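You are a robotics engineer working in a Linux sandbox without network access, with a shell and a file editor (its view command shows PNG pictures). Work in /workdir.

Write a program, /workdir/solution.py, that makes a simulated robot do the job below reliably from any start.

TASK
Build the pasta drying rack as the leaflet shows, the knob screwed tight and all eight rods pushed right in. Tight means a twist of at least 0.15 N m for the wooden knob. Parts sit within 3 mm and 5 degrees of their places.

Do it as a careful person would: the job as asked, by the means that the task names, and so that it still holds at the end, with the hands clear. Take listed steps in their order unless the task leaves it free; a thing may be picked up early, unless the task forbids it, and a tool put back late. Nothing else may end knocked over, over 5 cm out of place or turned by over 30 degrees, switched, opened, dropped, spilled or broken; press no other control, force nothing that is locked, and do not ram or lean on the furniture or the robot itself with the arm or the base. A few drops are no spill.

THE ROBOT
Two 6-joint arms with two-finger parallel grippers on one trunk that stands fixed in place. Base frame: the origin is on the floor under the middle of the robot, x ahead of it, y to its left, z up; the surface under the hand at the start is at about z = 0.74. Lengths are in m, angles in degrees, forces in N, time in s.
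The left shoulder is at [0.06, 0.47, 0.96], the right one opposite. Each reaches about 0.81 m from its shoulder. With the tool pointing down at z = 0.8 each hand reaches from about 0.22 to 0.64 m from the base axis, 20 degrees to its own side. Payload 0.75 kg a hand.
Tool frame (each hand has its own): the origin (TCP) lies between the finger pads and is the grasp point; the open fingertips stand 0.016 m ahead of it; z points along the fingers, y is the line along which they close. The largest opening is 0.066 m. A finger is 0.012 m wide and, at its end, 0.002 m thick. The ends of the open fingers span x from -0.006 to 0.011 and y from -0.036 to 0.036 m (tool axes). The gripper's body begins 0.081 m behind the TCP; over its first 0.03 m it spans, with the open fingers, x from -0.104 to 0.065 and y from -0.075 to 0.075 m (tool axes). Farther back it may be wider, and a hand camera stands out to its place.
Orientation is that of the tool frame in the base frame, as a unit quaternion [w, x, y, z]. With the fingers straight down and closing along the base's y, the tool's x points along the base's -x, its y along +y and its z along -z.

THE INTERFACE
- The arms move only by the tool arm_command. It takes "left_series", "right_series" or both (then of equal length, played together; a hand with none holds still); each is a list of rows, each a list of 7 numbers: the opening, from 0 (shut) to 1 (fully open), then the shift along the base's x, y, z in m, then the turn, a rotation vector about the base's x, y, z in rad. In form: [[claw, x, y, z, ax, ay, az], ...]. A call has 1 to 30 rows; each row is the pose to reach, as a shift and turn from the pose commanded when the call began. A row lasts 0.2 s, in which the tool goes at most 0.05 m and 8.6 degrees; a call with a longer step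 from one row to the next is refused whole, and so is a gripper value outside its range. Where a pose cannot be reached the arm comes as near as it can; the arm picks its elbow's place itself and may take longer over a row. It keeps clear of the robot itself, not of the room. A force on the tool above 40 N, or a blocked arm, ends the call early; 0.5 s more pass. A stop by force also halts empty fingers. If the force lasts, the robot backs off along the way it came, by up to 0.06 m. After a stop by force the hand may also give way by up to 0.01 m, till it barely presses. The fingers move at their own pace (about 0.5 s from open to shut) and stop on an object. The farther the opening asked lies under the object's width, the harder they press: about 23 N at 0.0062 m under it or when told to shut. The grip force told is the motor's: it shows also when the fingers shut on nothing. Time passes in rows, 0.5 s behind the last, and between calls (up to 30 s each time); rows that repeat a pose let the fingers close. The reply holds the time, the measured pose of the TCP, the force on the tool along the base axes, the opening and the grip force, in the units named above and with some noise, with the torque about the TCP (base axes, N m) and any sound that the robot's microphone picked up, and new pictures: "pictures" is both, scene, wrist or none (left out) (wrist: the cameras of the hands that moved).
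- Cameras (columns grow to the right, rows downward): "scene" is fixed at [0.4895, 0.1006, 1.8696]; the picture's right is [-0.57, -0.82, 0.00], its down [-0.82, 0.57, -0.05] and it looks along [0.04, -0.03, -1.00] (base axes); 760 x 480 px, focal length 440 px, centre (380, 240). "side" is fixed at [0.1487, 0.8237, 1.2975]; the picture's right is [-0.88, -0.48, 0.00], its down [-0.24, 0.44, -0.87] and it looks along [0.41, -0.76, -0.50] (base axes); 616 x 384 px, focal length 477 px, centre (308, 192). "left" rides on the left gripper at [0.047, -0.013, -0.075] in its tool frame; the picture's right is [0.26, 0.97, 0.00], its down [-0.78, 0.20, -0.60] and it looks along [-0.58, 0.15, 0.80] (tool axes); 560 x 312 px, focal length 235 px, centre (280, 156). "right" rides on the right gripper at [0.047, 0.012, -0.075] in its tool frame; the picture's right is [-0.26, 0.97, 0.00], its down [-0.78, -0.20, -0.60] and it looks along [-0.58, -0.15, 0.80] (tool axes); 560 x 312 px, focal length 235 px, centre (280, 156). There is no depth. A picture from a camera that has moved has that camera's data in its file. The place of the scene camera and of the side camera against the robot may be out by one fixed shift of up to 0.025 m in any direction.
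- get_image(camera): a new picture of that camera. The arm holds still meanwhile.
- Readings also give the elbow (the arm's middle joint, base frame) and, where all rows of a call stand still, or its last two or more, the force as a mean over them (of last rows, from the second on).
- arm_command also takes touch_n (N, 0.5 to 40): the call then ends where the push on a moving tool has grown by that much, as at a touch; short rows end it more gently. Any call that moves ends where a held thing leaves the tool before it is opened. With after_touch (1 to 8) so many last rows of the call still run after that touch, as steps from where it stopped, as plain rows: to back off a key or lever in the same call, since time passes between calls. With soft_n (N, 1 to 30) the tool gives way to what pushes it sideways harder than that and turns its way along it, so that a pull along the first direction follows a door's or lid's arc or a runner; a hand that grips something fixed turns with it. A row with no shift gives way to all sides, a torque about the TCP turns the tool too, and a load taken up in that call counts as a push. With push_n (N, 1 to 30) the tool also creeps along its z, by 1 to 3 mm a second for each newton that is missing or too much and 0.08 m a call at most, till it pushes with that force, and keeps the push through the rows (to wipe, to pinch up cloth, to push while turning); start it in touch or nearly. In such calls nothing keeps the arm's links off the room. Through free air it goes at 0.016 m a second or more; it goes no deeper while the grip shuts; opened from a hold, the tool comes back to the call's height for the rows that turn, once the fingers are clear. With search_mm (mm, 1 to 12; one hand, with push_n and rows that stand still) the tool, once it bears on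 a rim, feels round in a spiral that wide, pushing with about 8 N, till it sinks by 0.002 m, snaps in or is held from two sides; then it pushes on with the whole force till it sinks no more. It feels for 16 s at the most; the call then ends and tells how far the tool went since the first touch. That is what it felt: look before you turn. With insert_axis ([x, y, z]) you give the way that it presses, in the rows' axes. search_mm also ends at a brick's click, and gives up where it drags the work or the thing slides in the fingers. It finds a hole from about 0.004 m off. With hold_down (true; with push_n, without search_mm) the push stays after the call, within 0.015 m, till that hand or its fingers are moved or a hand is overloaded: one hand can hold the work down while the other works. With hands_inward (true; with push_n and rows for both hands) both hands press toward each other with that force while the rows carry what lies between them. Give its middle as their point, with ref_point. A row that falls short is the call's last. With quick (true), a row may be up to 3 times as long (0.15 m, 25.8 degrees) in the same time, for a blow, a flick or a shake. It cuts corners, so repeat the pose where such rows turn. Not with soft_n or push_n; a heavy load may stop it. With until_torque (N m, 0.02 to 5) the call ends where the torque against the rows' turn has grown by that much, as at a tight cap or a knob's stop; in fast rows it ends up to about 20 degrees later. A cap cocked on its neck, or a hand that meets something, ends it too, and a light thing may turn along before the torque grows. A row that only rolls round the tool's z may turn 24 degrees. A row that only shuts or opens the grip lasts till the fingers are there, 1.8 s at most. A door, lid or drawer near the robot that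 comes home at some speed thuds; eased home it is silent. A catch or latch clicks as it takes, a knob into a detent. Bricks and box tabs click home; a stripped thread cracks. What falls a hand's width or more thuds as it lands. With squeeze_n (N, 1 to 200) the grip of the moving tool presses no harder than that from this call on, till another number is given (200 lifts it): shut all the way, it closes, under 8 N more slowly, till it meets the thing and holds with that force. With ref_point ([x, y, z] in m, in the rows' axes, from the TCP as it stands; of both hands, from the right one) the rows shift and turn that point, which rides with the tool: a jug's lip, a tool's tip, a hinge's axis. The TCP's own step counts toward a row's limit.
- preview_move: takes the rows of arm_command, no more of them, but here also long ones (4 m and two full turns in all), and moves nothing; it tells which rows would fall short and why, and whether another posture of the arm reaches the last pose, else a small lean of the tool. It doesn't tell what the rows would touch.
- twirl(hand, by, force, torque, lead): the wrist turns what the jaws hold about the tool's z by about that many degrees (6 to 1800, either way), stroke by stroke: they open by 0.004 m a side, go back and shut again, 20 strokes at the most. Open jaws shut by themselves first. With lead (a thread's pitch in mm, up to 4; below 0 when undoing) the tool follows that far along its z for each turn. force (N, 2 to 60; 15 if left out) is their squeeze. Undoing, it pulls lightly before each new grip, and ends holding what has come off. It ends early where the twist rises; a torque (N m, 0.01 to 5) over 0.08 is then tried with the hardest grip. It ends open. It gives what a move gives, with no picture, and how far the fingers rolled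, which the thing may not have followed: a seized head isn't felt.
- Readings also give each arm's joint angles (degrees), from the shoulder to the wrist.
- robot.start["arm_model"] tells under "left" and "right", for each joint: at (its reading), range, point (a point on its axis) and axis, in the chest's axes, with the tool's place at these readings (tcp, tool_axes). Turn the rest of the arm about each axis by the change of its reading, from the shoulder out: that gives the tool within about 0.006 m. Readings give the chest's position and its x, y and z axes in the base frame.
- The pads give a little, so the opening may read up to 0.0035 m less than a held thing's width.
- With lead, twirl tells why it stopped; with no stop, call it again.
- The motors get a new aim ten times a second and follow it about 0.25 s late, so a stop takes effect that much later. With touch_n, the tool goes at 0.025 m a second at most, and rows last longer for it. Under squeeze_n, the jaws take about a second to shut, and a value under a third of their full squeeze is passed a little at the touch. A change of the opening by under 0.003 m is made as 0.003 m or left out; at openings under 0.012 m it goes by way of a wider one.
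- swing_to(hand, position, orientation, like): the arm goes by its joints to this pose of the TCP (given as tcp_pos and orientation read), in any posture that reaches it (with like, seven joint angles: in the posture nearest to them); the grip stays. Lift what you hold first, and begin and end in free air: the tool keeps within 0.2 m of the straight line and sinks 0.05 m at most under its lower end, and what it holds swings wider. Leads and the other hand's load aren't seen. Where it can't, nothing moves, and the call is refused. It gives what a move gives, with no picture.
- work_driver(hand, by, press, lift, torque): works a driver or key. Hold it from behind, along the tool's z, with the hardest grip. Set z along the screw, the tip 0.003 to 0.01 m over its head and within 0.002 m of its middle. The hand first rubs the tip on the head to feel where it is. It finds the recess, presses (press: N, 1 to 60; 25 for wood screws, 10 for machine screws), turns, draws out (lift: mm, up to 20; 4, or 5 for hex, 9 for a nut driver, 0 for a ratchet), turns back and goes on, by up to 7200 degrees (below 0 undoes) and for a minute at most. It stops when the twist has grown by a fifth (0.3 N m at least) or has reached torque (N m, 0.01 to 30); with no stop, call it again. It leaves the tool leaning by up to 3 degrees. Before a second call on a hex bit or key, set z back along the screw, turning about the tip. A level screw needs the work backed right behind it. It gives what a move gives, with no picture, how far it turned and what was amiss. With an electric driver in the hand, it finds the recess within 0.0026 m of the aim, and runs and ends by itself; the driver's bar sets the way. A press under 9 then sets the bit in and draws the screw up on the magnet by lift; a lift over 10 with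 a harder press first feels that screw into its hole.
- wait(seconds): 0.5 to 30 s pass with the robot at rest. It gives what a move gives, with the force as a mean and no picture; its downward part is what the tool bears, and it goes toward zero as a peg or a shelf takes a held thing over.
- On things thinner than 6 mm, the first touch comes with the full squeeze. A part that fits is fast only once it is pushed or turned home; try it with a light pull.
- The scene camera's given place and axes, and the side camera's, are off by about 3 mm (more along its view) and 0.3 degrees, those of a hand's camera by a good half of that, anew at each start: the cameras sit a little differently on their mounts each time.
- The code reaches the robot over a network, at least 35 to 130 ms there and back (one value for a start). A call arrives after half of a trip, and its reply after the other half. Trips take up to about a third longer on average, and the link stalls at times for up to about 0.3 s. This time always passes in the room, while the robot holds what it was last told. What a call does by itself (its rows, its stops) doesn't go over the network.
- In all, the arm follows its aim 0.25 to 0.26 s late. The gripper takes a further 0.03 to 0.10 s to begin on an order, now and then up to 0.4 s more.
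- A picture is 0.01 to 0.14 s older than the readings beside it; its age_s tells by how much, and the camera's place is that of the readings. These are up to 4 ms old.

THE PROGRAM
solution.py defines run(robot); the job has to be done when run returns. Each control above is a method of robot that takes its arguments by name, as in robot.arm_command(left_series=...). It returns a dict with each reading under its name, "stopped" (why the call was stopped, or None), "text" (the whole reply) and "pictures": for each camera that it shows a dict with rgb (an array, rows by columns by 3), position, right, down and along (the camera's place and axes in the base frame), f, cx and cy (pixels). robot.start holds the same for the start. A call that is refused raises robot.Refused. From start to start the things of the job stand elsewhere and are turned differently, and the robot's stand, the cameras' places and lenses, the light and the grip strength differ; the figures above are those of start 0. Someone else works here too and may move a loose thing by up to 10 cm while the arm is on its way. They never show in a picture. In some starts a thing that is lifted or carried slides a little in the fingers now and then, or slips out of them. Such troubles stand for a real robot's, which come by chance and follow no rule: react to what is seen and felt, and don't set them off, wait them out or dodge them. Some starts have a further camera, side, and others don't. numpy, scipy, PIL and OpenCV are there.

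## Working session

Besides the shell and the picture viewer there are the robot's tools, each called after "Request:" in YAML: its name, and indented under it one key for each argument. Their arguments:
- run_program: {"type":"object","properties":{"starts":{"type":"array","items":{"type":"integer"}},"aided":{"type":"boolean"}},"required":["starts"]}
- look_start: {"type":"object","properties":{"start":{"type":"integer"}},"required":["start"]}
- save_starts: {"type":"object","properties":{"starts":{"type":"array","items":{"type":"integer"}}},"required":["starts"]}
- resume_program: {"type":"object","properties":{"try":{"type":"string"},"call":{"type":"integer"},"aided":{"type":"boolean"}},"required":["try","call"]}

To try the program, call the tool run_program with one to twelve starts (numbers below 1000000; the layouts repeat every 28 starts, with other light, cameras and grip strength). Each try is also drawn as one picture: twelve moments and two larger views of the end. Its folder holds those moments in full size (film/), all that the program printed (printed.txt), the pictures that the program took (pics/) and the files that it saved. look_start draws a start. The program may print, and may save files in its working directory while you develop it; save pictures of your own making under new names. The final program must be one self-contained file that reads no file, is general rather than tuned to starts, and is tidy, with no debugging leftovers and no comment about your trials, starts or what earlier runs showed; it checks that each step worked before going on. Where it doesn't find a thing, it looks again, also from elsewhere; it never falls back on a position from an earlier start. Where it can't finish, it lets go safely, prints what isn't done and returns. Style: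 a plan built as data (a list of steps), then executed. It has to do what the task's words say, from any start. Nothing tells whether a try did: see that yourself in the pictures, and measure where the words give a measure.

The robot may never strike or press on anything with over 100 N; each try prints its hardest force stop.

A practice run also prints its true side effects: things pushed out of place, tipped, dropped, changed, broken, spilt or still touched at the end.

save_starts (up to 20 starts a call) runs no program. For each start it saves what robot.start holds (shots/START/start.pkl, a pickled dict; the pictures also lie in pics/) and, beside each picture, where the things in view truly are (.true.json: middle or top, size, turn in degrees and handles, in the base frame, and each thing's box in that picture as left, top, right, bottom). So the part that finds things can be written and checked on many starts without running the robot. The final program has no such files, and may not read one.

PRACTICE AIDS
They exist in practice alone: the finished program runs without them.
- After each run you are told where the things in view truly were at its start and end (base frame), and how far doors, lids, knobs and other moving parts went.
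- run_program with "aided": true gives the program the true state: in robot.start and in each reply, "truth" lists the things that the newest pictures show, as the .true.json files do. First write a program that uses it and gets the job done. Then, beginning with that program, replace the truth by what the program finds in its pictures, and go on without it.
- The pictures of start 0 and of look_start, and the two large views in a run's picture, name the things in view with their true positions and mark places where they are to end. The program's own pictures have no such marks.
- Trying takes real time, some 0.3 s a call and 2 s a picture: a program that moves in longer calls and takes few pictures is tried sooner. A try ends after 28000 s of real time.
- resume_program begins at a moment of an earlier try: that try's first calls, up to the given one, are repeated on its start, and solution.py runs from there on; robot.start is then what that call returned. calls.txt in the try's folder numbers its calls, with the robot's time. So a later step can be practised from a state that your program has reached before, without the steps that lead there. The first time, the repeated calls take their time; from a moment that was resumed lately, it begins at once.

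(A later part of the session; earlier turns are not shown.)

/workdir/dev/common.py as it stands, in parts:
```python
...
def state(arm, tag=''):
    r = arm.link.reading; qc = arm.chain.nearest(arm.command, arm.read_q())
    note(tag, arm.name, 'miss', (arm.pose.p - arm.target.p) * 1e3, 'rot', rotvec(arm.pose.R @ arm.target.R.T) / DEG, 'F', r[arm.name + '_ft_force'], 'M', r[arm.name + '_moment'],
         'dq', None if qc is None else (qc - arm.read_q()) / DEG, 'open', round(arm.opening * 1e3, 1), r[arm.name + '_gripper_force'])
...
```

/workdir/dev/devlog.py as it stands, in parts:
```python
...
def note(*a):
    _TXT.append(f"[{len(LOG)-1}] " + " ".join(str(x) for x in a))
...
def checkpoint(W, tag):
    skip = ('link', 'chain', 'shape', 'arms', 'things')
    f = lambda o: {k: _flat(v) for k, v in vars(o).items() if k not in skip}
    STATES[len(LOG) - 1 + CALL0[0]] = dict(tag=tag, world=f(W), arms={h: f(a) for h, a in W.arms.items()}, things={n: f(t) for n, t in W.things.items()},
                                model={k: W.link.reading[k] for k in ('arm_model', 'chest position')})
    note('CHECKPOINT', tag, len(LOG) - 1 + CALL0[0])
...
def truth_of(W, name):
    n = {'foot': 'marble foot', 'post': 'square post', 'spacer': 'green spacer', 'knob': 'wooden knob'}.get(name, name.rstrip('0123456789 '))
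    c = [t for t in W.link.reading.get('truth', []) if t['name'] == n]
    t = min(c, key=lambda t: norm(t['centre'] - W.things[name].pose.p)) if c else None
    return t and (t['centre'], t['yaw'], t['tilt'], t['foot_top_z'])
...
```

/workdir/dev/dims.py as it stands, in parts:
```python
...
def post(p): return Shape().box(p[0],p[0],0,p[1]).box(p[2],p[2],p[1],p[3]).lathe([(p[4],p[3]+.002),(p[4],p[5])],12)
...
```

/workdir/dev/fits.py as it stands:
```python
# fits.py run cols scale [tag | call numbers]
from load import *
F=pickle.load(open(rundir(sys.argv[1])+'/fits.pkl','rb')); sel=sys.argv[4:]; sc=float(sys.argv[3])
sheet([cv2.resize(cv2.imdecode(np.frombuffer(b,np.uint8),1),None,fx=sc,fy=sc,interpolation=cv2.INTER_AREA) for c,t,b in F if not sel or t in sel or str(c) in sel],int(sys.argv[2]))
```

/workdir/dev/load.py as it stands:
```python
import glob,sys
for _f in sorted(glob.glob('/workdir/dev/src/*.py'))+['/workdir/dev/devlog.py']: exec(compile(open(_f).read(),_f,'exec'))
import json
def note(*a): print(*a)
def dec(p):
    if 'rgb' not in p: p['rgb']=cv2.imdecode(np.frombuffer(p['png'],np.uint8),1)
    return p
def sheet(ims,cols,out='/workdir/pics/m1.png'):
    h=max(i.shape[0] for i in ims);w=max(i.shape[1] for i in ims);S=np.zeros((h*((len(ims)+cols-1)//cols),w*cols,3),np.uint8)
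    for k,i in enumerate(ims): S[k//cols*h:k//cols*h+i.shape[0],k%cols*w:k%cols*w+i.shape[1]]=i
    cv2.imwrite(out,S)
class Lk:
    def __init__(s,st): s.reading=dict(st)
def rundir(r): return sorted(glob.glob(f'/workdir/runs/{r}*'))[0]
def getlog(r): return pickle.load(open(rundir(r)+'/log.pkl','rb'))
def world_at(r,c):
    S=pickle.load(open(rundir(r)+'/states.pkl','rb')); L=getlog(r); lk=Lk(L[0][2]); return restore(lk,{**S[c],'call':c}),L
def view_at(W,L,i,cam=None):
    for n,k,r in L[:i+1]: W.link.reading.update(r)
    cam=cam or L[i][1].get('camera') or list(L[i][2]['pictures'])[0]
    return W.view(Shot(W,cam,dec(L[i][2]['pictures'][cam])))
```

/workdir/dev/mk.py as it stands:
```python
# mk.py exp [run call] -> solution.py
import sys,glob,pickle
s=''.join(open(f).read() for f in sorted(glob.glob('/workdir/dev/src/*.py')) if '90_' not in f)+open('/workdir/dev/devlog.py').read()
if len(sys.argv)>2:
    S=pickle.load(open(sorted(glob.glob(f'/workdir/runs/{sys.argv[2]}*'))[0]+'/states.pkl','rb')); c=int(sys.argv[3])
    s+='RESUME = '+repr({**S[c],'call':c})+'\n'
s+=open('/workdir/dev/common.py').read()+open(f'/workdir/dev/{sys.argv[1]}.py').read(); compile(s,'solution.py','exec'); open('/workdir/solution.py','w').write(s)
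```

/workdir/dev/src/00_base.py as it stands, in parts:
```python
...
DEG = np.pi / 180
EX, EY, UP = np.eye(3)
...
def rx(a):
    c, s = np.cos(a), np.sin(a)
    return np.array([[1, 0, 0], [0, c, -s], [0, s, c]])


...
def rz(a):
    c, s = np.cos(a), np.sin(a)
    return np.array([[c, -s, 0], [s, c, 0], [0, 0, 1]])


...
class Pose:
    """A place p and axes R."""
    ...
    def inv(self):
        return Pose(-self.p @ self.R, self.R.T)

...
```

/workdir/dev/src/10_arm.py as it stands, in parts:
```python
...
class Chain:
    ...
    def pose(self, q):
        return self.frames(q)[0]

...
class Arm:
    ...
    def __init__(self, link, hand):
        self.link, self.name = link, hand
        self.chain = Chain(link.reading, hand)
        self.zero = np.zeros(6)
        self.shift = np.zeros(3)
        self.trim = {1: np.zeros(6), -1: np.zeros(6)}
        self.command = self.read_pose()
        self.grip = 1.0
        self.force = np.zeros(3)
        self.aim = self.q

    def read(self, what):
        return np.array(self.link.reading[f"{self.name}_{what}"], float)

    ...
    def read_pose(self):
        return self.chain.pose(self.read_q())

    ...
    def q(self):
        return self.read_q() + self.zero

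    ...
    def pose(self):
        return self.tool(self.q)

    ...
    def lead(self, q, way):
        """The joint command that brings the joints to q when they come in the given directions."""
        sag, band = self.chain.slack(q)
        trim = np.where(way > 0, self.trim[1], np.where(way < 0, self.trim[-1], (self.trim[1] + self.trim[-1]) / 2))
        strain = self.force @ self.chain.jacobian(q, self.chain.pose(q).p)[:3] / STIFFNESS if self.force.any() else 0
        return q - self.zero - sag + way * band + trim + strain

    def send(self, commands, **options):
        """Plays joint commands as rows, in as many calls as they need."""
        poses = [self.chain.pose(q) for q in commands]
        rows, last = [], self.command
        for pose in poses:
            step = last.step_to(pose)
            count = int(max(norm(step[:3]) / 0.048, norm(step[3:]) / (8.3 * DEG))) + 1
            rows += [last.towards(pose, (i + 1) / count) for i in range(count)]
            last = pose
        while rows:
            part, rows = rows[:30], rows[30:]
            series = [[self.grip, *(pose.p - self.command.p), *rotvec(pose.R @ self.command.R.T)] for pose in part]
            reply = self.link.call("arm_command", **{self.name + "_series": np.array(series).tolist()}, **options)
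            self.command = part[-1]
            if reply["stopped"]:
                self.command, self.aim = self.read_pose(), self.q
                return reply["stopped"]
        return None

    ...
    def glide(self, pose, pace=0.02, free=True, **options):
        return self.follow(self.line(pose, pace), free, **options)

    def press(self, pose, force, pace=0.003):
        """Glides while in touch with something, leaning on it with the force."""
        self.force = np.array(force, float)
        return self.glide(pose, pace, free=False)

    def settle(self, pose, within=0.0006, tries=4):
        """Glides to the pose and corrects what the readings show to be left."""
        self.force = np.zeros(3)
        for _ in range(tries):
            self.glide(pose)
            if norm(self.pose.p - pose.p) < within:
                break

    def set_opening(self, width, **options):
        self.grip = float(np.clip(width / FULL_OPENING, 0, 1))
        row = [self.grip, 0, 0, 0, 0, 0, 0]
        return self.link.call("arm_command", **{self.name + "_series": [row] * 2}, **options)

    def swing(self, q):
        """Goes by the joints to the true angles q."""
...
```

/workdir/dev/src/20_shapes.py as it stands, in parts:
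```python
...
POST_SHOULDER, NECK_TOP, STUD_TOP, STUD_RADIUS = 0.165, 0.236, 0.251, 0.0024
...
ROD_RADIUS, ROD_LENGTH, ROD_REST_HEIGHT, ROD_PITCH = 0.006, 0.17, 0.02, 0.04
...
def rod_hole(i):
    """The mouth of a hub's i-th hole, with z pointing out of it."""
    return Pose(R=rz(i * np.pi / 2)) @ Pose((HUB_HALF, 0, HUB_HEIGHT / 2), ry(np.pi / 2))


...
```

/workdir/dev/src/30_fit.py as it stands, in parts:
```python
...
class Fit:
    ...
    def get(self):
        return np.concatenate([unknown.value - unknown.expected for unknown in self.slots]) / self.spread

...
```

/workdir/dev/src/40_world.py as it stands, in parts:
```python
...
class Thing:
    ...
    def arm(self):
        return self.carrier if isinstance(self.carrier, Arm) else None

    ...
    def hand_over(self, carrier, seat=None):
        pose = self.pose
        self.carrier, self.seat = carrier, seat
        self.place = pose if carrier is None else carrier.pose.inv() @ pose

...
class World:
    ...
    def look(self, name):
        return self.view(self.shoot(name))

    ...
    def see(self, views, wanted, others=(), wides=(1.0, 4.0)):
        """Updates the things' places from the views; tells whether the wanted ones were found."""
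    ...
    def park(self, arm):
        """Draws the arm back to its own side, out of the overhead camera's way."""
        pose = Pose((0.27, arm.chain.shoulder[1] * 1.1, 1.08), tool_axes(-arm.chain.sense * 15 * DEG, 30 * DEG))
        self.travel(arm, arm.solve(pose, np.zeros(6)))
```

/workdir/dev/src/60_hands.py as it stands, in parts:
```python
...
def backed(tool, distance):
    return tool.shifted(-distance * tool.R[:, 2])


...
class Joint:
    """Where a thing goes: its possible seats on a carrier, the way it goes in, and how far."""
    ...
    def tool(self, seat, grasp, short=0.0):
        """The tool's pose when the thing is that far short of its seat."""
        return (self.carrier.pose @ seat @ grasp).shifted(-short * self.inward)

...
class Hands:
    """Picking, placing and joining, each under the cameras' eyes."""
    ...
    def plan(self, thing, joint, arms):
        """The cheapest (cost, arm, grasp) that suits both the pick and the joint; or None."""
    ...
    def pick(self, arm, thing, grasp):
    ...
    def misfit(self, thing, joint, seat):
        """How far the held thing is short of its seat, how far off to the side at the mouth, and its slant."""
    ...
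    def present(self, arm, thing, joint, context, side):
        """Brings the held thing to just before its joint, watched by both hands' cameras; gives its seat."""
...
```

```bash
cd /workdir; grep -v CHECK runs/020_start10/notes.txt | cut -c1-260 | head -50
```

```text
[1] q [ 56.51  34.18  43.64   0.55  99.75 -41.45] 1.0
[3]  right miss [-0.73 -0.15  0.37] rot [-0.04  0.11  0.2 ] F [-4.8, -8.4, -6.5] M [0.11, -0.01, 0.01] dq [-0.02 -1.4  -0.56 -0.   -0.13  0.35] open 31.3 12.5
[4] stroke 0 [(-0.03, np.float64(-0.26), None), (0.01, np.float64(-0.16), None)] ([0.344, -0.039, 1.028], 131.0, 2, [1.012, 1.044]) ([0.345, -0.039, 0.99], 131.0) ([0.345, -0.04, 0.752], -5.0, 0, [0.74, 0.764]) 537.0
[13]  right miss [ 0.19 -0.32  0.88] rot [ 0.04 -0.1   0.33] F [-1.0, -3.1, -0.4] M [0.21, -0.19, 0.07] dq [ 0.04 -1.4  -0.41  0.15  0.01  0.45] open 30.9 9.9
[14] stroke 1 [(0.05, np.float64(-0.36), None), (0.07, np.float64(-0.35), None), (0.07, np.float64(-0.35), None)] ([0.344, -0.04, 1.024], -170.0, 0, [1.008, 1.039]) ([0.344, -0.04, 0.99], 128.0) ([0.345, -0.04, 0.752], -5.0, 0, [0.74, 0.764]) 561.9
[23]  right miss [ 0.16 -0.27  2.07] rot [ 0.25 -0.23  0.03] F [5.4, 8.3, 3.8] M [-0.16, 0.06, 0.04] dq [ 0.03 -1.32 -0.41  0.14  0.08  0.15] open 30.9 9.2
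[24] stroke 2 [(0.07, np.float64(-0.36), None), (0.01, np.float64(-0.46), None), (0.04, np.float64(-0.06), None)] ([0.344, -0.04, 1.023], -106.0, 0, [1.007, 1.038]) ([0.344, -0.04, 0.99], 128.0) ([0.345, -0.04, 0.752], -5.0, 0, [0.74, 0.764]) 587.1
[32]  right miss [-0.23 -0.52  0.28] rot [-0.02 -0.03  0.05] F [-4.3, -8.1, -1.6] M [0.17, -0.16, 0.08] dq [ 0.01 -1.41 -0.65  0.15  0.08  0.15] open 30.9 9.7
[33] stroke 3 [(0.04, np.float64(-0.56), None), (0.04, np.float64(-0.46), None), (0.08, np.float64(-0.06), None)] ([0.344, -0.039, 1.022], -44.0, 0, [1.006, 1.038]) ([0.344, -0.039, 0.99], 128.0) ([0.345, -0.04, 0.752], -5.0, 0, [0.74, 0.764]) 611.0
[42]  right miss [ 0.9  -0.33  0.06] rot [-0.03 -0.13  0.08] F [-2.4, -4.3, 0.8] M [0.09, -0.17, 0.05] dq [ 0.07 -1.59 -0.39  0.14  0.02  0.34] open 31.3 9.5
[43] stroke 4 [(0.07, np.float64(-0.46), None), (0.06, np.float64(-0.56), None), (0.05, np.float64(-0.16), None)] ([0.345, -0.04, 1.021], 16.0, 0, [1.006, 1.037]) ([0.345, -0.04, 0.99], 128.0) ([0.345, -0.04, 0.752], -5.0, 0, [0.74, 0.764]) 635.5
[51]  right miss [ 0.28 -0.64  0.56] rot [-0.04 -0.12  0.21] F [-6.3, -12.1, -3.9] M [0.08, -0.15, 0.02] dq [ 0.04 -1.43 -0.55  0.11 -0.01  0.44] open 30.9 9.5
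[52] stroke 5 [(0.06, np.float64(-0.16), None), (0.04, np.float64(-0.46), None), (0.02, np.float64(-0.26), None)] ([0.345, -0.04, 1.02], 76.0, 0, [1.005, 1.036]) ([0.345, -0.04, 0.99], 128.0) ([0.345, -0.04, 0.752], -5.0, 0, [0.74, 0.764]) 659.1
[61]  right miss [0.79 0.7  2.67] rot [ 0.52 -0.41  0.13] F [2.9, 4.6, 2.9] M [0.02, -0.12, 0.04] dq [ 0.03 -1.27 -0.42  0.06  0.24  0.34] open 30.9 10.0
[62] stroke 6 [(0.02, np.float64(-0.16), None), (0.06, np.float64(-0.36), None), (0.04, np.float64(-0.15), None)] ([0.345, -0.038, 1.02], 141.0, 1, [1.004, 1.035]) ([0.345, -0.038, 0.99], 128.0) ([0.345, -0.04, 0.752], -5.0, 0, [0.74, 0.764]) 683.6
[70]  right miss [ 0.48  0.32 -0.02] rot [ 0.12 -0.14  0.14] F [8.0, 12.7, 7.3] M [-0.29, 0.15, 0.0] dq [ 0.03 -1.56 -0.44  0.07  0.1   0.34] open 30.9 10.0
[71] stroke 7 [(0.05, np.float64(-0.16), None), (0.05, np.float64(-0.36), None), (0.0, np.float64(-0.15), None)] ([0.345, -0.039, 1.019], -154.0, 0, [1.003, 1.034]) ([0.345, -0.039, 0.99], 128.0) ([0.345, -0.04, 0.752], -5.0, 0, [0.74, 0.764]) 707.3
[79] STOP arm_command stopped in row 4 (right hand): the held thing left the tool; the commanded pose is now the measured one
[79]  right miss [0. 0. 0.] rot [0. 0. 0.] F [1.7, 1.4, 1.7] M [-0.08, 0.06, -0.02] dq [ 0.  0.  0.  0. -0.  0.] open 0.0 25.7
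[80] stroke 8 [(0.09, np.float64(-0.46), None), (0.0, np.float64(-0.46), None), (-0.02, np.float64(0.0), None)] ([0.353, -0.043, 1.019], 129.0, 2, [1.003, 1.035]) ([0.353, -0.042, 0.99], 129.0) ([0.345, -0.04, 0.752], -5.0, 0, [0.74, 0.764]) 729.7
[85] STOP arm_command stopped in row 2 (right hand): the held thing left the tool; the commanded pose is now the measured one
[88]  right miss [ 0.74 -3.31 22.96] rot [ 0.87 -1.62 -0.02] F [-8.8, -15.3, -9.1] M [0.2, -0.07, 0.04] dq [-0.21 -0.74  2.46  1.21 -2.34  0.24] open 0.0 0.0
[89] stroke 9 [(0.0, np.float64(-0.56), None), (0.05, np.float64(-0.35), None), (0.04, np.float64(-0.06), None)] ([0.345, -0.04, 1.018], 129.0, 0, [1.003, 1.034]) ([0.345, -0.04, 0.99], 129.0) ([0.345, -0.04, 0.752], -5.0, 0, [0.74, 0.764]) 753.1
[98]  right miss [ 0.11 -3.49 21.96] rot [ 1.12 -1.43  0.06] F [-8.9, -14.7, -8.7] M [0.22, -0.06, 0.05] dq [-0.16 -0.58  1.97  1.17 -2.09  0.31] open 0.0 9.5
[99] stroke 10 [(-0.02, np.float64(-0.86), None), (0.05, np.float64(-0.46), None), (0.05, np.float64(-0.16), None)] ([0.345, -0.043, 1.018], 129.0, 1, [1.003, 1.034]) ([0.345, -0.042, 0.99], 129.0) ([0.345, -0.04, 0.752], -5.0, 0, [0.74, 0.764]) 779.5
[108]  right miss [ 1.27 -3.17 23.25] rot [ 1.28 -1.51 -0.32] F [-6.6, -12.1, -5.6] M [0.12, -0.02, 0.05] dq [-0.15 -0.76  2.54  1.16 -2.27  0.11] open 0.0 5.9
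[109] stroke 11 [(0.03, np.float64(-0.66), None), (0.04, np.float64(-0.46), None), (0.05, np.float64(0.14), None)] ([0.346, -0.041, 1.018], 129.0, 0, [1.003, 1.034]) ([0.346, -0.041, 0.99], 129.0) ([0.345, -0.04, 0.752], -5.0, 0, [0.74, 0.764]) 806.1
[115] time_s: 822.8
left_tcp_pos: [0.3082, 0.112, 1.0368]
left_orientation: [0.377, 0.574, 0.657, -0.311]
left_ft_force: [-0.2, 0.1, 0.8]
left_mean force: [-0.01, 0.16, -0.15]
left_moment: [-0.01, 0.03, -0.02]
left_opening: 0.066
left_gripper_force: 0.1
left_joint angles: [40.7, -7.8, 0.0, 122.3, 69.4, 35.9, -90.5]
left_elbow: [0.0738, 0.4581, 1.2648]
right_tcp_pos: [0.3467, -0.0397, 1.0523]
right_orientation: [-0.001, 0.973, 0.228, 0.043]
right_ft_force: [-7.9, -14.4, -7.8]
right_mean force: [-2.46, -4.85, -2.4]
right_moment: [0.16, -0.22, 0.04]
right_opening: 0.0
right_gripper_force: 8.0
right_joint angles: [57.6, 33.0, 0.0, 43.2, -3.4, 100.3, -149.5]
right_elbow: [0.1738, -0.29, 1.179]
right joints allow a turn about the tool's z of: [320.0, -20.0]
chest position: [0.0002, -0.0, 0.9601]
chest axes: [[1.0, 0.0, 0.0], [0.0, 1.0, 0.0], [0.0, 0.0, 1.0]]
[115] real 738 cpu 2 sim 822.8
```

```bash
cd /workdir
grep CHECK runs/020_start10/notes.txt | head -10; python3 - <<'EOF'
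import sys; sys.path.insert(0,'/workdir/dev')
from load import *
L=getlog('020')
for i in range(75,90):
    n,k,r=L[i]; s=np.array(k.get('right_series',[[0]*7])); print(i,n,r['time_s'],r['right_joint angles'],r['right_tcp_pos'],r['right_ft_force'],r['right_moment'][2],r['right_opening'],len(s),np.round(s[-1,1:4]*1e3,1),np.round(s[-1,4:]/DEG,1), r['stopped'] and r['stopped'][:20])
print(L[79][2]['text']); print(L[79][2].keys())
EOF
```

```text
[4] CHECKPOINT stroke 0 262
[14] CHECKPOINT stroke 1 272
[24] CHECKPOINT stroke 2 282
[33] CHECKPOINT stroke 3 291
[43] CHECKPOINT stroke 4 301
[52] CHECKPOINT stroke 5 310
[62] CHECKPOINT stroke 6 320
[71] CHECKPOINT stroke 7 329
[80] CHECKPOINT stroke 8 338
[89] CHECKPOINT stroke 9 347
75 arm_command 718.9 [58.1, 32.6, 0.0, 47.4, -3.9, 96.6, -149.4] [0.3457, -0.0366, 1.0334] [-1.8, -3.7, -2.5] 0.01 0.0439 4 [0. 0. 0.] [ 0.   0.  -0.1] None
76 arm_command 720.7 [58.1, 32.6, 0.0, 47.6, -4.0, 96.6, -149.4] [0.3454, -0.0371, 1.0327] [-1.3, -1.2, 0.0] 0.0 0.0313 2 [0. 0. 0.] [0. 0. 0.] None
77 arm_command 724.4 [58.1, 32.6, 0.0, 47.5, -3.8, 96.8, -49.9] [0.3448, -0.037, 1.033] [-5.5, -6.9, -2.5] 0.09 0.0313 13 [-0.1 -0.1 -0.5] [ 10.2   4.  -99.5] None
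78 arm_command 727.6 [58.4, 32.6, 0.0, 47.5, -3.6, 96.8, 50.1] [0.3423, -0.0355, 1.0336] [1.6, 7.5, 5.0] 0.0 0.0238 13 [0. 0. 0.] [ 10.2   3.9 -99.4] None
79 arm_command 729.7 [58.9, 32.5, 0.0, 47.2, -3.0, 96.9, 78.6] [0.3365, -0.0313, 1.0353] [1.7, 1.4, 1.7] -0.02 0.0 13 [0. 0. 0.] [ 10.2   3.9 -99.4] stopped in row 4 (riTraceback (most recent call last):
  File "<stdin>", line 5, in <module>
KeyError: 'time_s'
```

```bash
cd /workdir; python3 - <<'EOF'
import sys; sys.path.insert(0,'/workdir/dev')
from load import *
L=getlog('020')
for i in range(79,90):
    n,k,r=L[i]
    if n=='get_image': print(list(r.keys())); continue
    s=np.array(k.get('right_series',[[0]*7])); print(i,r['time_s'],r['right_joint angles'],r['right_tcp_pos'],r['right_ft_force'],r['right_moment'][2],r['right_opening'],len(s),np.round(s[-1,1:4]*1e3,1),np.round(s[-1,4:]/DEG,1), r['stopped'] and r['stopped'][:20])
print(L[79][2].keys())
EOF
```

```text
79 729.7 [58.9, 32.5, 0.0, 47.2, -3.0, 96.9, 78.6] [0.3365, -0.0313, 1.0353] [1.7, 1.4, 1.7] -0.02 0.0 13 [0. 0. 0.] [ 10.2   3.9 -99.4] stopped in row 4 (ri
['stopped', 'text', 'taken', 'truth', 'pictures']
81 731.2 [58.9, 32.5, 0.0, 47.3, -3.0, 96.8, 78.6] [0.3367, -0.0311, 1.0351] [5.1, 9.6, 5.2] -0.03 0.0439 2 [0. 0. 0.] [0. 0. 0.] None
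82 737.7 [59.0, 34.3, 0.0, 40.9, -3.7, 101.8, -149.3] [0.3376, -0.0317, 1.0526] [3.7, 6.4, 4.5] -0.01 0.0439 29 [-0.8 -0.8 15.9] [  11.8    4.5 -131.4] None
83 739.1 [58.2, 34.1, 0.0, 43.4, -4.1, 100.0, -150.4] [0.3454, -0.0362, 1.0406] [9.8, 14.5, 6.4] -0.03 0.0439 4 [ 9.2 -5.4 -3.9] [-0.1 -0.  -0.1] None
84 740.5 [57.8, 33.9, 0.0, 43.3, -3.9, 100.2, -150.7] [0.3475, -0.0387, 1.0436] [-5.8, -9.3, -8.3] 0.0 0.0439 4 [ 0.6 -0.5  0.6] [ 0.2  0.  -0. ] None
85 743.2 [57.9, 33.6, 0.0, 42.4, -4.0, 100.8, -150.7] [0.3469, -0.0389, 1.0509] [-7.8, -13.8, -8.4] 0.02 0.0082 2 [0. 0. 0.] [0. 0. 0.] stopped in row 2 (ri
86 746.5 [57.2, 33.6, 0.0, 42.5, -1.7, 100.6, -50.0] [0.3457, -0.0378, 1.0502] [5.3, 8.2, 9.4] 0.0 0.0 13 [-0.3  0.1  0.6] [   9.3    5.7 -100.8] None
87 749.8 [57.0, 31.5, 0.0, 46.0, -1.7, 97.0, 50.2] [0.3484, -0.038, 1.0502] [10.7, 14.2, 13.0] 0.05 0.0 13 [0. 0. 0.] [  9.    5.8 -99.4] None
88 753.1 [57.8, 31.4, 0.0, 45.6, -3.8, 98.1, 150.5] [0.3464, -0.0401, 1.0546] [-8.8, -15.3, -9.1] 0.04 0.0 13 [0. 0. 0.] [  9.    5.8 -99.4] None
['stopped', 'text', 'taken', 'truth', 'pictures']
dict_keys(['stopped', 'text', 'time_s', 'left_tcp_pos', 'left_orientation', 'left_ft_force', 'left_moment', 'left_opening', 'left_gripper_force', 'left_joint angles', 'left_elbow', 'right_tcp_pos', 'right_orientation', 'right_ft_force', 'right_moment', 'right_opening', 'right_gripper_force', 'right_joint angles', 'right_elbow', "right joints allow a turn about the tool's z of", 'chest position', 'chest axes', 'stopped in row 4 (right hand)', 'truth', 'pictures'])
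```

```bash
cd /workdir; python3 - <<'EOF'
p='/workdir/dev/src/10_arm.py'; s=open(p).read()
s=s.replace('''                self.command, self.aim = self.read_pose(), self.q
                return reply["stopped"]''','''                self.force = np.zeros(3)
                self.swing(self.q)
                return reply["stopped"]''')
open(p,'w').write(s)
EOF
cat >> dev/common.py <<'EOF'
def roll(arm, to, step=8, **k):
    s = arm.chain.sense; q = arm.aim.copy(); n = int(abs(to * s * DEG - q[5]) / (step * DEG) - 1e-6) + 1; way = np.r_[np.zeros(5), np.sign(to * s * DEG - q[5])]
    path = [np.r_[q[:5], a] for a in np.linspace(q[5], to * s * DEG, n + 1)[1:]]; arm.aim = path[-1]
    return arm.send([arm.lead(p, way) for p in path], **k)
EOF
cat > dev/e15.py <<'EOF'
def experiment(W):
    L, R = W.arms['left'], W.arms['right']; T = W.things; post = T['post']; H = Hands(W); t = T['knob']; arm = R; s = arm.chain.sense
    arm.set_opening(.044, squeeze_n=200); roll(arm, -150)
    P = arm.target; c = post.pose((0, 0, STUD_TOP)); arm.settle(Pose((c[0], c[1], 1.0325), P.R), .001, 3); arm.set_opening(0); state(arm, 'gripped'); checkpoint(W, 'gripped')
    for to in (-120, -105, -95, -90, -85, -80, -76, -72, -68, -64, -60, -55, -50, -40, -30):
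        stop = roll(arm, to, 4); r = W.link.reading; text = [l for l in r['text'].split('\n') if not l.startswith(('left_', 'chest', 'right', 'time'))]; m = r['right_moment'][2]; W.look('left')
        note(to, 'M', m, 'lag', round((arm.q[5] - arm.aim[5]) / DEG, 2), 'open', arm.opening, truth_of(W, 'knob')[:3], truth_of(W, 'dark hub')[1], truth_of(W, 'foot')[1], text)
        if stop: break
EOF
python3 dev/mk.py e15 020 329
```

```text
(no output)
```

Request:
resume_program:
  try: "020_start10"
  call: 329
  aided: true

```text
start 10: the program ran to its end; ended at 741 s after 37 calls; force stops 0; side effects: sp knob is still touched; picture: runs/021_start10/film.png
truly, at the start (base frame, m): marble foot middle [0.506, 0.003, 0.752], turned 2.0 degrees; square post middle [0.716, 0.16, 0.886], turned -76.0 degrees; pale hub middle [0.534, -0.144, 0.753], turned 9.0 degrees; green spacer middle [0.626, -0.103, 0.751], turned -174.0 degrees; dark hub middle [0.579, 0.181, 0.753], turned 166.0 degrees; rod middle [0.407, 0.342, 0.76], turned -91.0 degrees; rod middle [0.406, 0.302, 0.76], turned -91.0 degrees; rod middle [0.405, 0.262, 0.76], turned -91.0 degrees; rod middle [0.404, 0.222, 0.76], turned -91.0 degrees; rod middle [0.488, -0.27, 0.76], turned -94.0 degrees; rod middle [0.485, -0.31, 0.76], turned -94.0 degrees; rod middle [0.482, -0.35, 0.76], turned -94.0 degrees; rod middle [0.479, -0.39, 0.76], turned -94.0 degrees; wooden knob middle [0.63, -0.369, 0.755], turned -165.0 degrees; rod rest middle [0.406, 0.282, 0.749], turned -91.0 degrees; rod rest middle [0.483, -0.33, 0.749], turned -94.0 degrees
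truly, at the end (base frame, m): marble foot middle [0.345, -0.04, 0.752], turned -5.0 degrees; square post middle [0.344, -0.041, 0.88], turned 174.0 degrees; pale hub middle [0.344, -0.041, 0.942], turned -97.0 degrees; green spacer middle [0.344, -0.041, 0.966], turned 173.0 degrees; dark hub middle [0.343, -0.042, 0.99], turned 128.0 degrees; rod middle [0.407, 0.342, 0.76], turned -91.0 degrees; rod middle [0.406, 0.302, 0.76], turned -91.0 degrees; rod middle [0.405, 0.262, 0.76], turned -91.0 degrees; rod middle [0.404, 0.222, 0.76], turned -91.0 degrees; rod middle [0.488, -0.27, 0.76], turned -94.0 degrees; rod middle [0.485, -0.31, 0.76], turned -94.0 degrees; rod middle [0.482, -0.35, 0.76], turned -94.0 degrees; rod middle [0.479, -0.39, 0.76], turned -94.0 degrees; wooden knob middle [0.343, -0.042, 1.019], turned 113.0 degrees; rod rest middle [0.406, 0.282, 0.749], turned -91.0 degrees; rod rest middle [0.483, -0.33, 0.749], turned -94.0 degrees
```

```bash
cd /workdir; cut -c1-220 runs/021_start10/notes.txt | head -30
```

```text
[7] gripped right miss [ 0.09  0.48 -0.45] rot [-0.01 -0.13 -0.  ] F [5.1, 8.1, 2.7] M [-0.15, 0.11, -0.01] dq [-0.05 -1.6  -0.41  0.15  0.06 -0.  ] open 30.9 32.3
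[7] CHECKPOINT gripped 336
[9] -120 M 0.05 lag -0.56 open 0.0309 ([0.345, -0.041, 1.019], 176.0, 0) 128.0 -5.0 []
[11] -105 M 0.06 lag -0.46 open 0.0309 ([0.345, -0.041, 1.019], 161.0, 0) 128.0 -5.0 []
[13] -95 M 0.09 lag -0.26 open 0.0309 ([0.345, -0.041, 1.019], 151.0, 0) 128.0 -5.0 []
[15] -90 M 0.09 lag -0.26 open 0.0309 ([0.345, -0.041, 1.018], 146.0, 0) 128.0 -5.0 []
[17] -85 M 0.11 lag -0.56 open 0.0309 ([0.345, -0.041, 1.018], 141.0, 0) 128.0 -5.0 []
[19] -80 M 0.12 lag -0.66 open 0.0309 ([0.345, -0.041, 1.018], 136.0, 0) 128.0 -5.0 []
[21] -76 M 0.11 lag -0.76 open 0.0309 ([0.345, -0.041, 1.018], 132.0, 0) 128.0 -5.0 []
[23] -72 M 0.19 lag -0.76 open 0.0309 ([0.345, -0.041, 1.018], 128.0, 0) 128.0 -5.0 []
[25] -68 M 0.25 lag -1.06 open 0.0309 ([0.344, -0.041, 1.019], 125.0, 0) 128.0 -5.0 []
[27] -64 M 0.28 lag -1.16 open 0.0309 ([0.344, -0.041, 1.019], 121.0, 0) 128.0 -5.0 []
[29] -60 M 0.19 lag -0.95 open 0.0309 ([0.344, -0.042, 1.019], 121.0, 0) 128.0 -5.0 []
[31] -55 M 0.15 lag -0.66 open 0.0306 ([0.344, -0.041, 1.018], 121.0, 0) 128.0 -5.0 []
[33] -50 M 0.29 lag -1.26 open 0.0306 ([0.344, -0.041, 1.018], 120.0, 0) 128.0 -5.0 []
[35] -40 M 0.37 lag -1.76 open 0.0306 ([0.344, -0.041, 1.018], 114.0, 0) 128.0 -5.0 []
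[37] -30 M 0.17 lag -0.86 open 0.0306 ([0.343, -0.042, 1.019], 113.0, 1) 128.0 -5.0 []
[37] real 101 cpu 2 sim 741.2
```

```bash
cd /workdir
cat >> dev/common.py <<'EOF'
def rod_joint(hub, i, depth=.018):
    hole = rod_hole(i)
    return Joint(hub, [hole @ Pose((0, 0, ROD_LENGTH / 2 - depth), rz(a * DEG) @ F) for a in range(0, 360, 30) for F in (np.eye(3), rx(np.pi))], -hole.R[:, 2], depth, hole.p, None, .02)
def across(way, tol=25): return lambda d: ((np.arcsin(abs(d @ way)) - 20 * DEG) / (tol * DEG)) ** 2 + 4 * (d @ way > 0)
EOF
cat > dev/e16.py <<'EOF'
def experiment(W):
    L, R = W.arms['left'], W.arms['right']; T = W.things; post = T['post']; H = Hands(W); t = T['knob']; arm = R
    a = -150
    while a < 100:
        a += 40; stop = roll(arm, a, 8, until_torque=.1); note(a, stop, arm.aim[5] / DEG, W.link.reading['right_moment'][2])
        if stop: break
    for k in range(8):
        roll(arm, arm.aim[5] / DEG + 4, 4); m = W.link.reading['right_moment'][2]; note(arm.aim[5] / DEG, m)
        if m > .25: break
    J = Joint(post, [Pose((0, 0, .239))], -UP, .012, (0, 0, STUD_TOP)); arm.set_opening(.066); t.hand_over(post, J.seats[0]); t.place = t.seat; arm.glide(backed(arm.target, .025), .008)
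    W.see([W.look('left'), W.look('right')], [T['dark hub']], [t, T['pale hub'], T['spacer']]); note(truth_of(W, 'knob')); W.park(R); W.park(L); checkpoint(W, 'knob done')
    hub = T['pale hub']; i = max(range(4), key=lambda i: (hub.pose @ rod_hole(i)).R[0, 2]); J = rod_joint(hub, i); t = T['rod 4']
    cost, arm, g = H.plan(t, J, [L]); note('plan', cost, arm.name, g.p, g.R)
    H.pick(arm, t, g); W.see([W.look(arm.name)], [t]); checkpoint(W, 'rod picked')
    seat = H.present(arm, t, J, [hub, T['dark hub'], T['spacer']], across(J.inward)); checkpoint(W, 'rod presented'); note(truth_of(W, t.name), truth_of(W, 'pale hub'))
    for s in (.002, -.002, -.005, -.008, -.012):
        arm.press(J.tool(seat, t.place.inv(), J.depth + s), (0, 0, 0), .002); W.look('right'); note(s, np.array(H.misfit(t, J, seat)) * (1e3, 1e3, 1 / DEG) - (J.depth * 1e3, 0, 0), truth_of(W, t.name), truth_of(W, 'pale hub')); state(arm)
    checkpoint(W, 'rod in')
EOF
python3 dev/mk.py e16 021 336
```

```text
(no output)
```

Request:
resume_program:
  try: "021_start10"
  call: 336
  aided: true

```text
start 10: the program ran to its end; ended at 832 s after 69 calls; force stops 0; side effects: sp rod3 is still touched; picture: runs/022_start10/film.png
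truly, at the start (base frame, m): marble foot middle [0.506, 0.003, 0.752], turned 2.0 degrees; square post middle [0.716, 0.16, 0.886], turned -76.0 degrees; pale hub middle [0.534, -0.144, 0.753], turned 9.0 degrees; green spacer middle [0.626, -0.103, 0.751], turned -174.0 degrees; dark hub middle [0.579, 0.181, 0.753], turned 166.0 degrees; rod middle [0.407, 0.342, 0.76], turned -91.0 degrees; rod middle [0.406, 0.302, 0.76], turned -91.0 degrees; rod middle [0.405, 0.262, 0.76], turned -91.0 degrees; rod middle [0.404, 0.222, 0.76], turned -91.0 degrees; rod middle [0.488, -0.27, 0.76], turned -94.0 degrees; rod middle [0.485, -0.31, 0.76], turned -94.0 degrees; rod middle [0.482, -0.35, 0.76], turned -94.0 degrees; rod middle [0.479, -0.39, 0.76], turned -94.0 degrees; wooden knob middle [0.63, -0.369, 0.755], turned -165.0 degrees; rod rest middle [0.406, 0.282, 0.749], turned -91.0 degrees; rod rest middle [0.483, -0.33, 0.749], turned -94.0 degrees
truly, at the end (base frame, m): marble foot middle [0.345, -0.04, 0.752], turned -5.0 degrees; square post middle [0.345, -0.041, 0.88], turned 174.0 degrees; pale hub middle [0.345, -0.04, 0.942], turned -97.0 degrees; green spacer middle [0.345, -0.04, 0.966], turned 173.0 degrees; dark hub middle [0.345, -0.041, 0.99], turned 128.0 degrees; rod middle [0.407, 0.343, 0.76], turned -91.0 degrees; rod middle [0.406, 0.303, 0.76], turned -91.0 degrees; rod middle [0.405, 0.263, 0.76], turned -91.0 degrees; rod middle [0.448, -0.051, 0.942], turned -63.0 degrees; rod middle [0.488, -0.27, 0.76], turned -94.0 degrees; rod middle [0.485, -0.31, 0.76], turned -94.0 degrees; rod middle [0.482, -0.35, 0.76], turned -94.0 degrees; rod middle [0.479, -0.39, 0.76], turned -94.0 degrees; wooden knob middle [0.345, -0.041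, 1.018], turned 110.0 degrees; rod rest middle [0.483, -0.33, 0.749], turned -94.0 degrees; rod rest middle [0.405, 0.284, 0.749], turned -91.0 degrees
```

```bash
cd /workdir; cut -c1-250 runs/022_start10/notes.txt | head -60; python3 dev/fits.py 022 3 0.45 locate
```

```text
[1] -110 None -110.0 0.04
[2] -70 None -70.0 0.19
[3] STOP arm_command stopped in row 5 (right hand): the torque grew by the amount asked; the commanded pose is now the measured one
[4] -30 stopped in row 5 (right hand): the torque grew by the amount asked; the commanded pose is now the measured one -36.754990662720715 -0.02
[5] -32.754990662720715 0.33
[9] locate ['left', 'right'] 1.0 {'dark hub': (0.79, 233, [0.1, -0.3, 0.3, 0.2, 0.1, -1.4]), 'knob': (0.57, 86, [-0.1, 0.3, -0.2, -1.0, -0.0, -0.0]), 'pale hub': (0.77, 115, [0.1, -0.1, 0.2, 0.3, 0.0, -1.0]), 'spacer': (0.79, 20, [-0.0, 0.0, 0.1, -0.
[9] ([0.345, -0.04, 1.018], 111.0, 0, [1.003, 1.034])
[12] CHECKPOINT knob done 348
[12] plan 0.0 left [ 0.    0.01 -0.03] [[ 0.  1. -0.]
 [ 0. -0. -1.]
 [-1. -0. -0.]]
[16] locate ['left'] 1.5 {'rod 4': (0.88, 103, [1.2, 1.2, 0.3, 0.0, -0.0, -0.0]), 'rod 1': (0.91, 33, [0.0, 1.0, 0.3, 0.0, -0.0, -0.1]), 'rod 2': (0.82, 30, [0.0, 1.0, 0.3, -0.0, -0.0, 0.0]), 'rod 3': (0.9, 29, [0.0, 1.3, 0.2, -0.0, -0.0, -0.2])}
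[20] locate ['left'] 1.5 {'rod 4': (0.88, 105, [1.3, -0.1, 0.5, 0.0, -0.1, 0.0]), 'rod 1': (0.89, 18, [-0.0, -0.1, 0.1, -0.0, 0.0, -0.2]), 'rod 2': (0.93, 29, [-0.0, -0.1, 0.3, 0.0, -0.0, -0.1]), 'rod 3': (0.91, 24, [-0.0, -0.1, 0.2, -0.0, -0.0, -0.1
[25] locate ['left'] 0.7 {'rod 4': (0.78, 95, [0.1, 0.1, 0.6, -0.0, -0.0, 0.0]), 'rod 1': (0, 0, [0.0, 0.0, 0.0, 0.0, 0.0, 0.0]), 'rod 2': (0.93, 20, [-0.0, -0.1, 0.3, -0.0, -0.0, 0.0]), 'rod 3': (0.86, 18, [0.0, 0.1, 0.4, 0.0, -0.0, -0.0])}
[25] before closing left miss [ 0.49  1.08 -0.1 ] rot [-0.07  0.07  0.13] F [3.7, -2.8, -1.5] M [0.1, 0.2, 0.0] dq [ 0.03 -1.34 -0.68 -0.1   0.37 -0.05] open 32.0 0.1
[26] closed left miss [0.43 1.05 0.07] rot [-0.06  0.1   0.12] F [-2.1, 0.3, -0.5] M [-0.12, -0.16, 0.03] dq [ 0.02 -1.33 -0.66 -0.1   0.31 -0.05] open 10.5 32.6
[27] lifted left miss [ 0.98 -0.31  2.47] rot [-0.17 -0.57 -0.28] F [1.8, -2.4, -1.1] M [-0.01, -0.07, -0.02] dq [-0.14 -0.89 -0.88  0.2   0.72 -0.02] open 10.5 33.5
[28] locate ['left'] 1.0 {'rod 4': (0.97, 60, [-0.1, -0.5, -0.2, -0.0, -0.2, -0.3])}
[28] CHECKPOINT rod picked 364
[33] locate ['left', 'right'] 1.0 {'rod 4': (0.8, 118, [0.3, 0.0, 0.3, 0.0, -0.1, 0.2]), 'pale hub': (0.79, 81, [0.1, 0.2, 0.0, -0.2, 0.3, 0.2]), 'dark hub': (0.8, 96, [-0.1, 0.1, 0.4, -0.3, -0.3, 0.5]), 'spacer': (0.87, 35, [0.1, 0.0, -0.4, -0.1, -0
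[33] misfit 20.640178603671675 3.0339731675881523 0.7300910617924355
[39] locate ['left', 'right'] 1.0 {'rod 4': (0.79, 129, [-0.0, 0.1, 0.5, 0.0, -0.3, 0.1]), 'pale hub': (0.8, 76, [0.0, -0.1, -0.0, 0.0, -0.0, 0.3]), 'dark hub': (0.82, 99, [-0.0, -0.1, 0.1, -0.1, -0.0, -0.3]), 'spacer': (0.86, 37, [-0.0, 0.0, 0.0, 0.
[39] misfit 2.8001004067387676 0.8797122686595371 0.2300662014743637
[45] locate ['left', 'right'] 1.0 {'rod 4': (0.78, 123, [1.1, -0.0, 0.3, -0.0, -0.4, 0.0]), 'pale hub': (0.81, 77, [0.0, -0.0, 0.0, 0.0, -0.1, 0.0]), 'dark hub': (0.81, 97, [0.0, 0.0, -0.0, 0.1, 0.0, 0.0]), 'spacer': (0.85, 35, [-0.0, -0.0, 0.0, -0.0
[45] misfit 3.2313255814562165 2.020804592979819 0.46201607267289396
[51] locate ['left', 'right'] 1.0 {'rod 4': (0.79, 133, [-1.9, 0.1, 0.7, 0.0, 0.1, -0.0]), 'pale hub': (0.79, 79, [-0.1, 0.0, -0.0, -0.1, 0.2, 0.1]), 'dark hub': (0.81, 95, [-0.0, -0.0, -0.1, 0.0, -0.2, 0.1]), 'spacer': (0.84, 35, [-0.0, -0.0, -0.1, 
[51] misfit 5.788779988414737 2.240166136777915 0.6880142681934058
[55] locate ['left', 'right'] 1.0 {'rod 4': (0.8, 132, [-1.1, 0.1, -0.7, -0.0, 0.6, 0.0]), 'pale hub': (0.8, 79, [0.0, 0.0, 0.0, 0.0, -0.3, -0.2]), 'dark hub': (0.79, 96, [-0.0, -0.0, 0.1, 0.1, 0.2, -0.2]), 'spacer': (0.85, 36, [0.0, 0.0, 0.1, 0.0, 0
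[55] misfit 5.735530047103695 3.694822029639186 0.40621411558070025
[59] CHECKPOINT rod presented 395
[59] ([0.463, -0.054, 0.942], -64.0, 90, [0.936, 0.949]) ([0.345, -0.04, 0.942], -97.0, 0, [0.929, 0.955])
[61] 0.002 [3.22 0.36 0.09] ([0.462, -0.054, 0.943], -67.0, 90, [0.937, 0.95]) ([0.345, -0.04, 0.942], -97.0, 0, [0.929, 0.955])
[61]  left miss [ 1.19 -0.27  0.41] rot [ 0.06 -0.08  0.04] F [0.5, -0.1, -2.2] M [-0.09, 0.04, -0.02] dq [ 0.04 -1.69 -0.23  0.66  0.13 -0.38] open 10.5 33.0
[63] -0.002 [-1.54  0.88  0.06] ([0.458, -0.053, 0.944], -64.0, 90, [0.937, 0.95]) ([0.345, -0.04, 0.942], -97.0, 0, [0.929, 0.955])
[63]  left miss [ 0.44 -0.05  0.91] rot [ 0.02 -0.02  0.06] F [2.1, -2.1, -2.2] M [-0.02, 0.03, 0.04] dq [-0.   -1.51 -0.51  0.53  0.11 -0.29] open 10.5 33.1
[65] -0.005 [-4.    0.48  0.54] ([0.455, -0.052, 0.943], -49.0, 89, [0.936, 0.951]) ([0.345, -0.04, 0.942], -97.0, 0, [0.929, 0.955])
[65]  left miss [1.03 0.56 0.43] rot [-0.1  -0.49  0.2 ] F [4.9, -3.4, -2.8] M [-0.06, 0.01, -0.04] dq [ 0.07 -1.54 -0.61  0.35  0.07  0.38] open 10.5 33.1
[67] -0.008 [-8.76  0.37  0.27] ([0.451, -0.052, 0.943], -58.0, 89, [0.936, 0.95]) ([0.344, -0.041, 0.942], -97.0, 0, [0.929, 0.955])
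[67]  left miss [-0.79  0.06  0.55] rot [-0.02 -0.24  0.14] F [3.4, -2.9, -2.1] M [-0.04, 0.01, 0.07] dq [-0.1  -1.35 -0.92  0.27  0.13  0.26] open 10.5 33.3
[69] -0.012 [-11.06   0.4    0.32] ([0.448, -0.051, 0.942], -63.0, 90, [0.936, 0.949]) ([0.345, -0.04, 0.942], -97.0, 0, [0.929, 0.955])
[69]  left miss [ 0.94  0.29 -0.21] rot [-0.05 -0.17  0.27] F [5.8, -5.4, -3.5] M [-0.04, 0.07, 0.07] dq [ 0.02 -1.57 -0.64  0.24  0.13  0.18] open 10.5 33.4
[69] CHECKPOINT rod in 405
[69] real 236 cpu 10 sim 831.9
```

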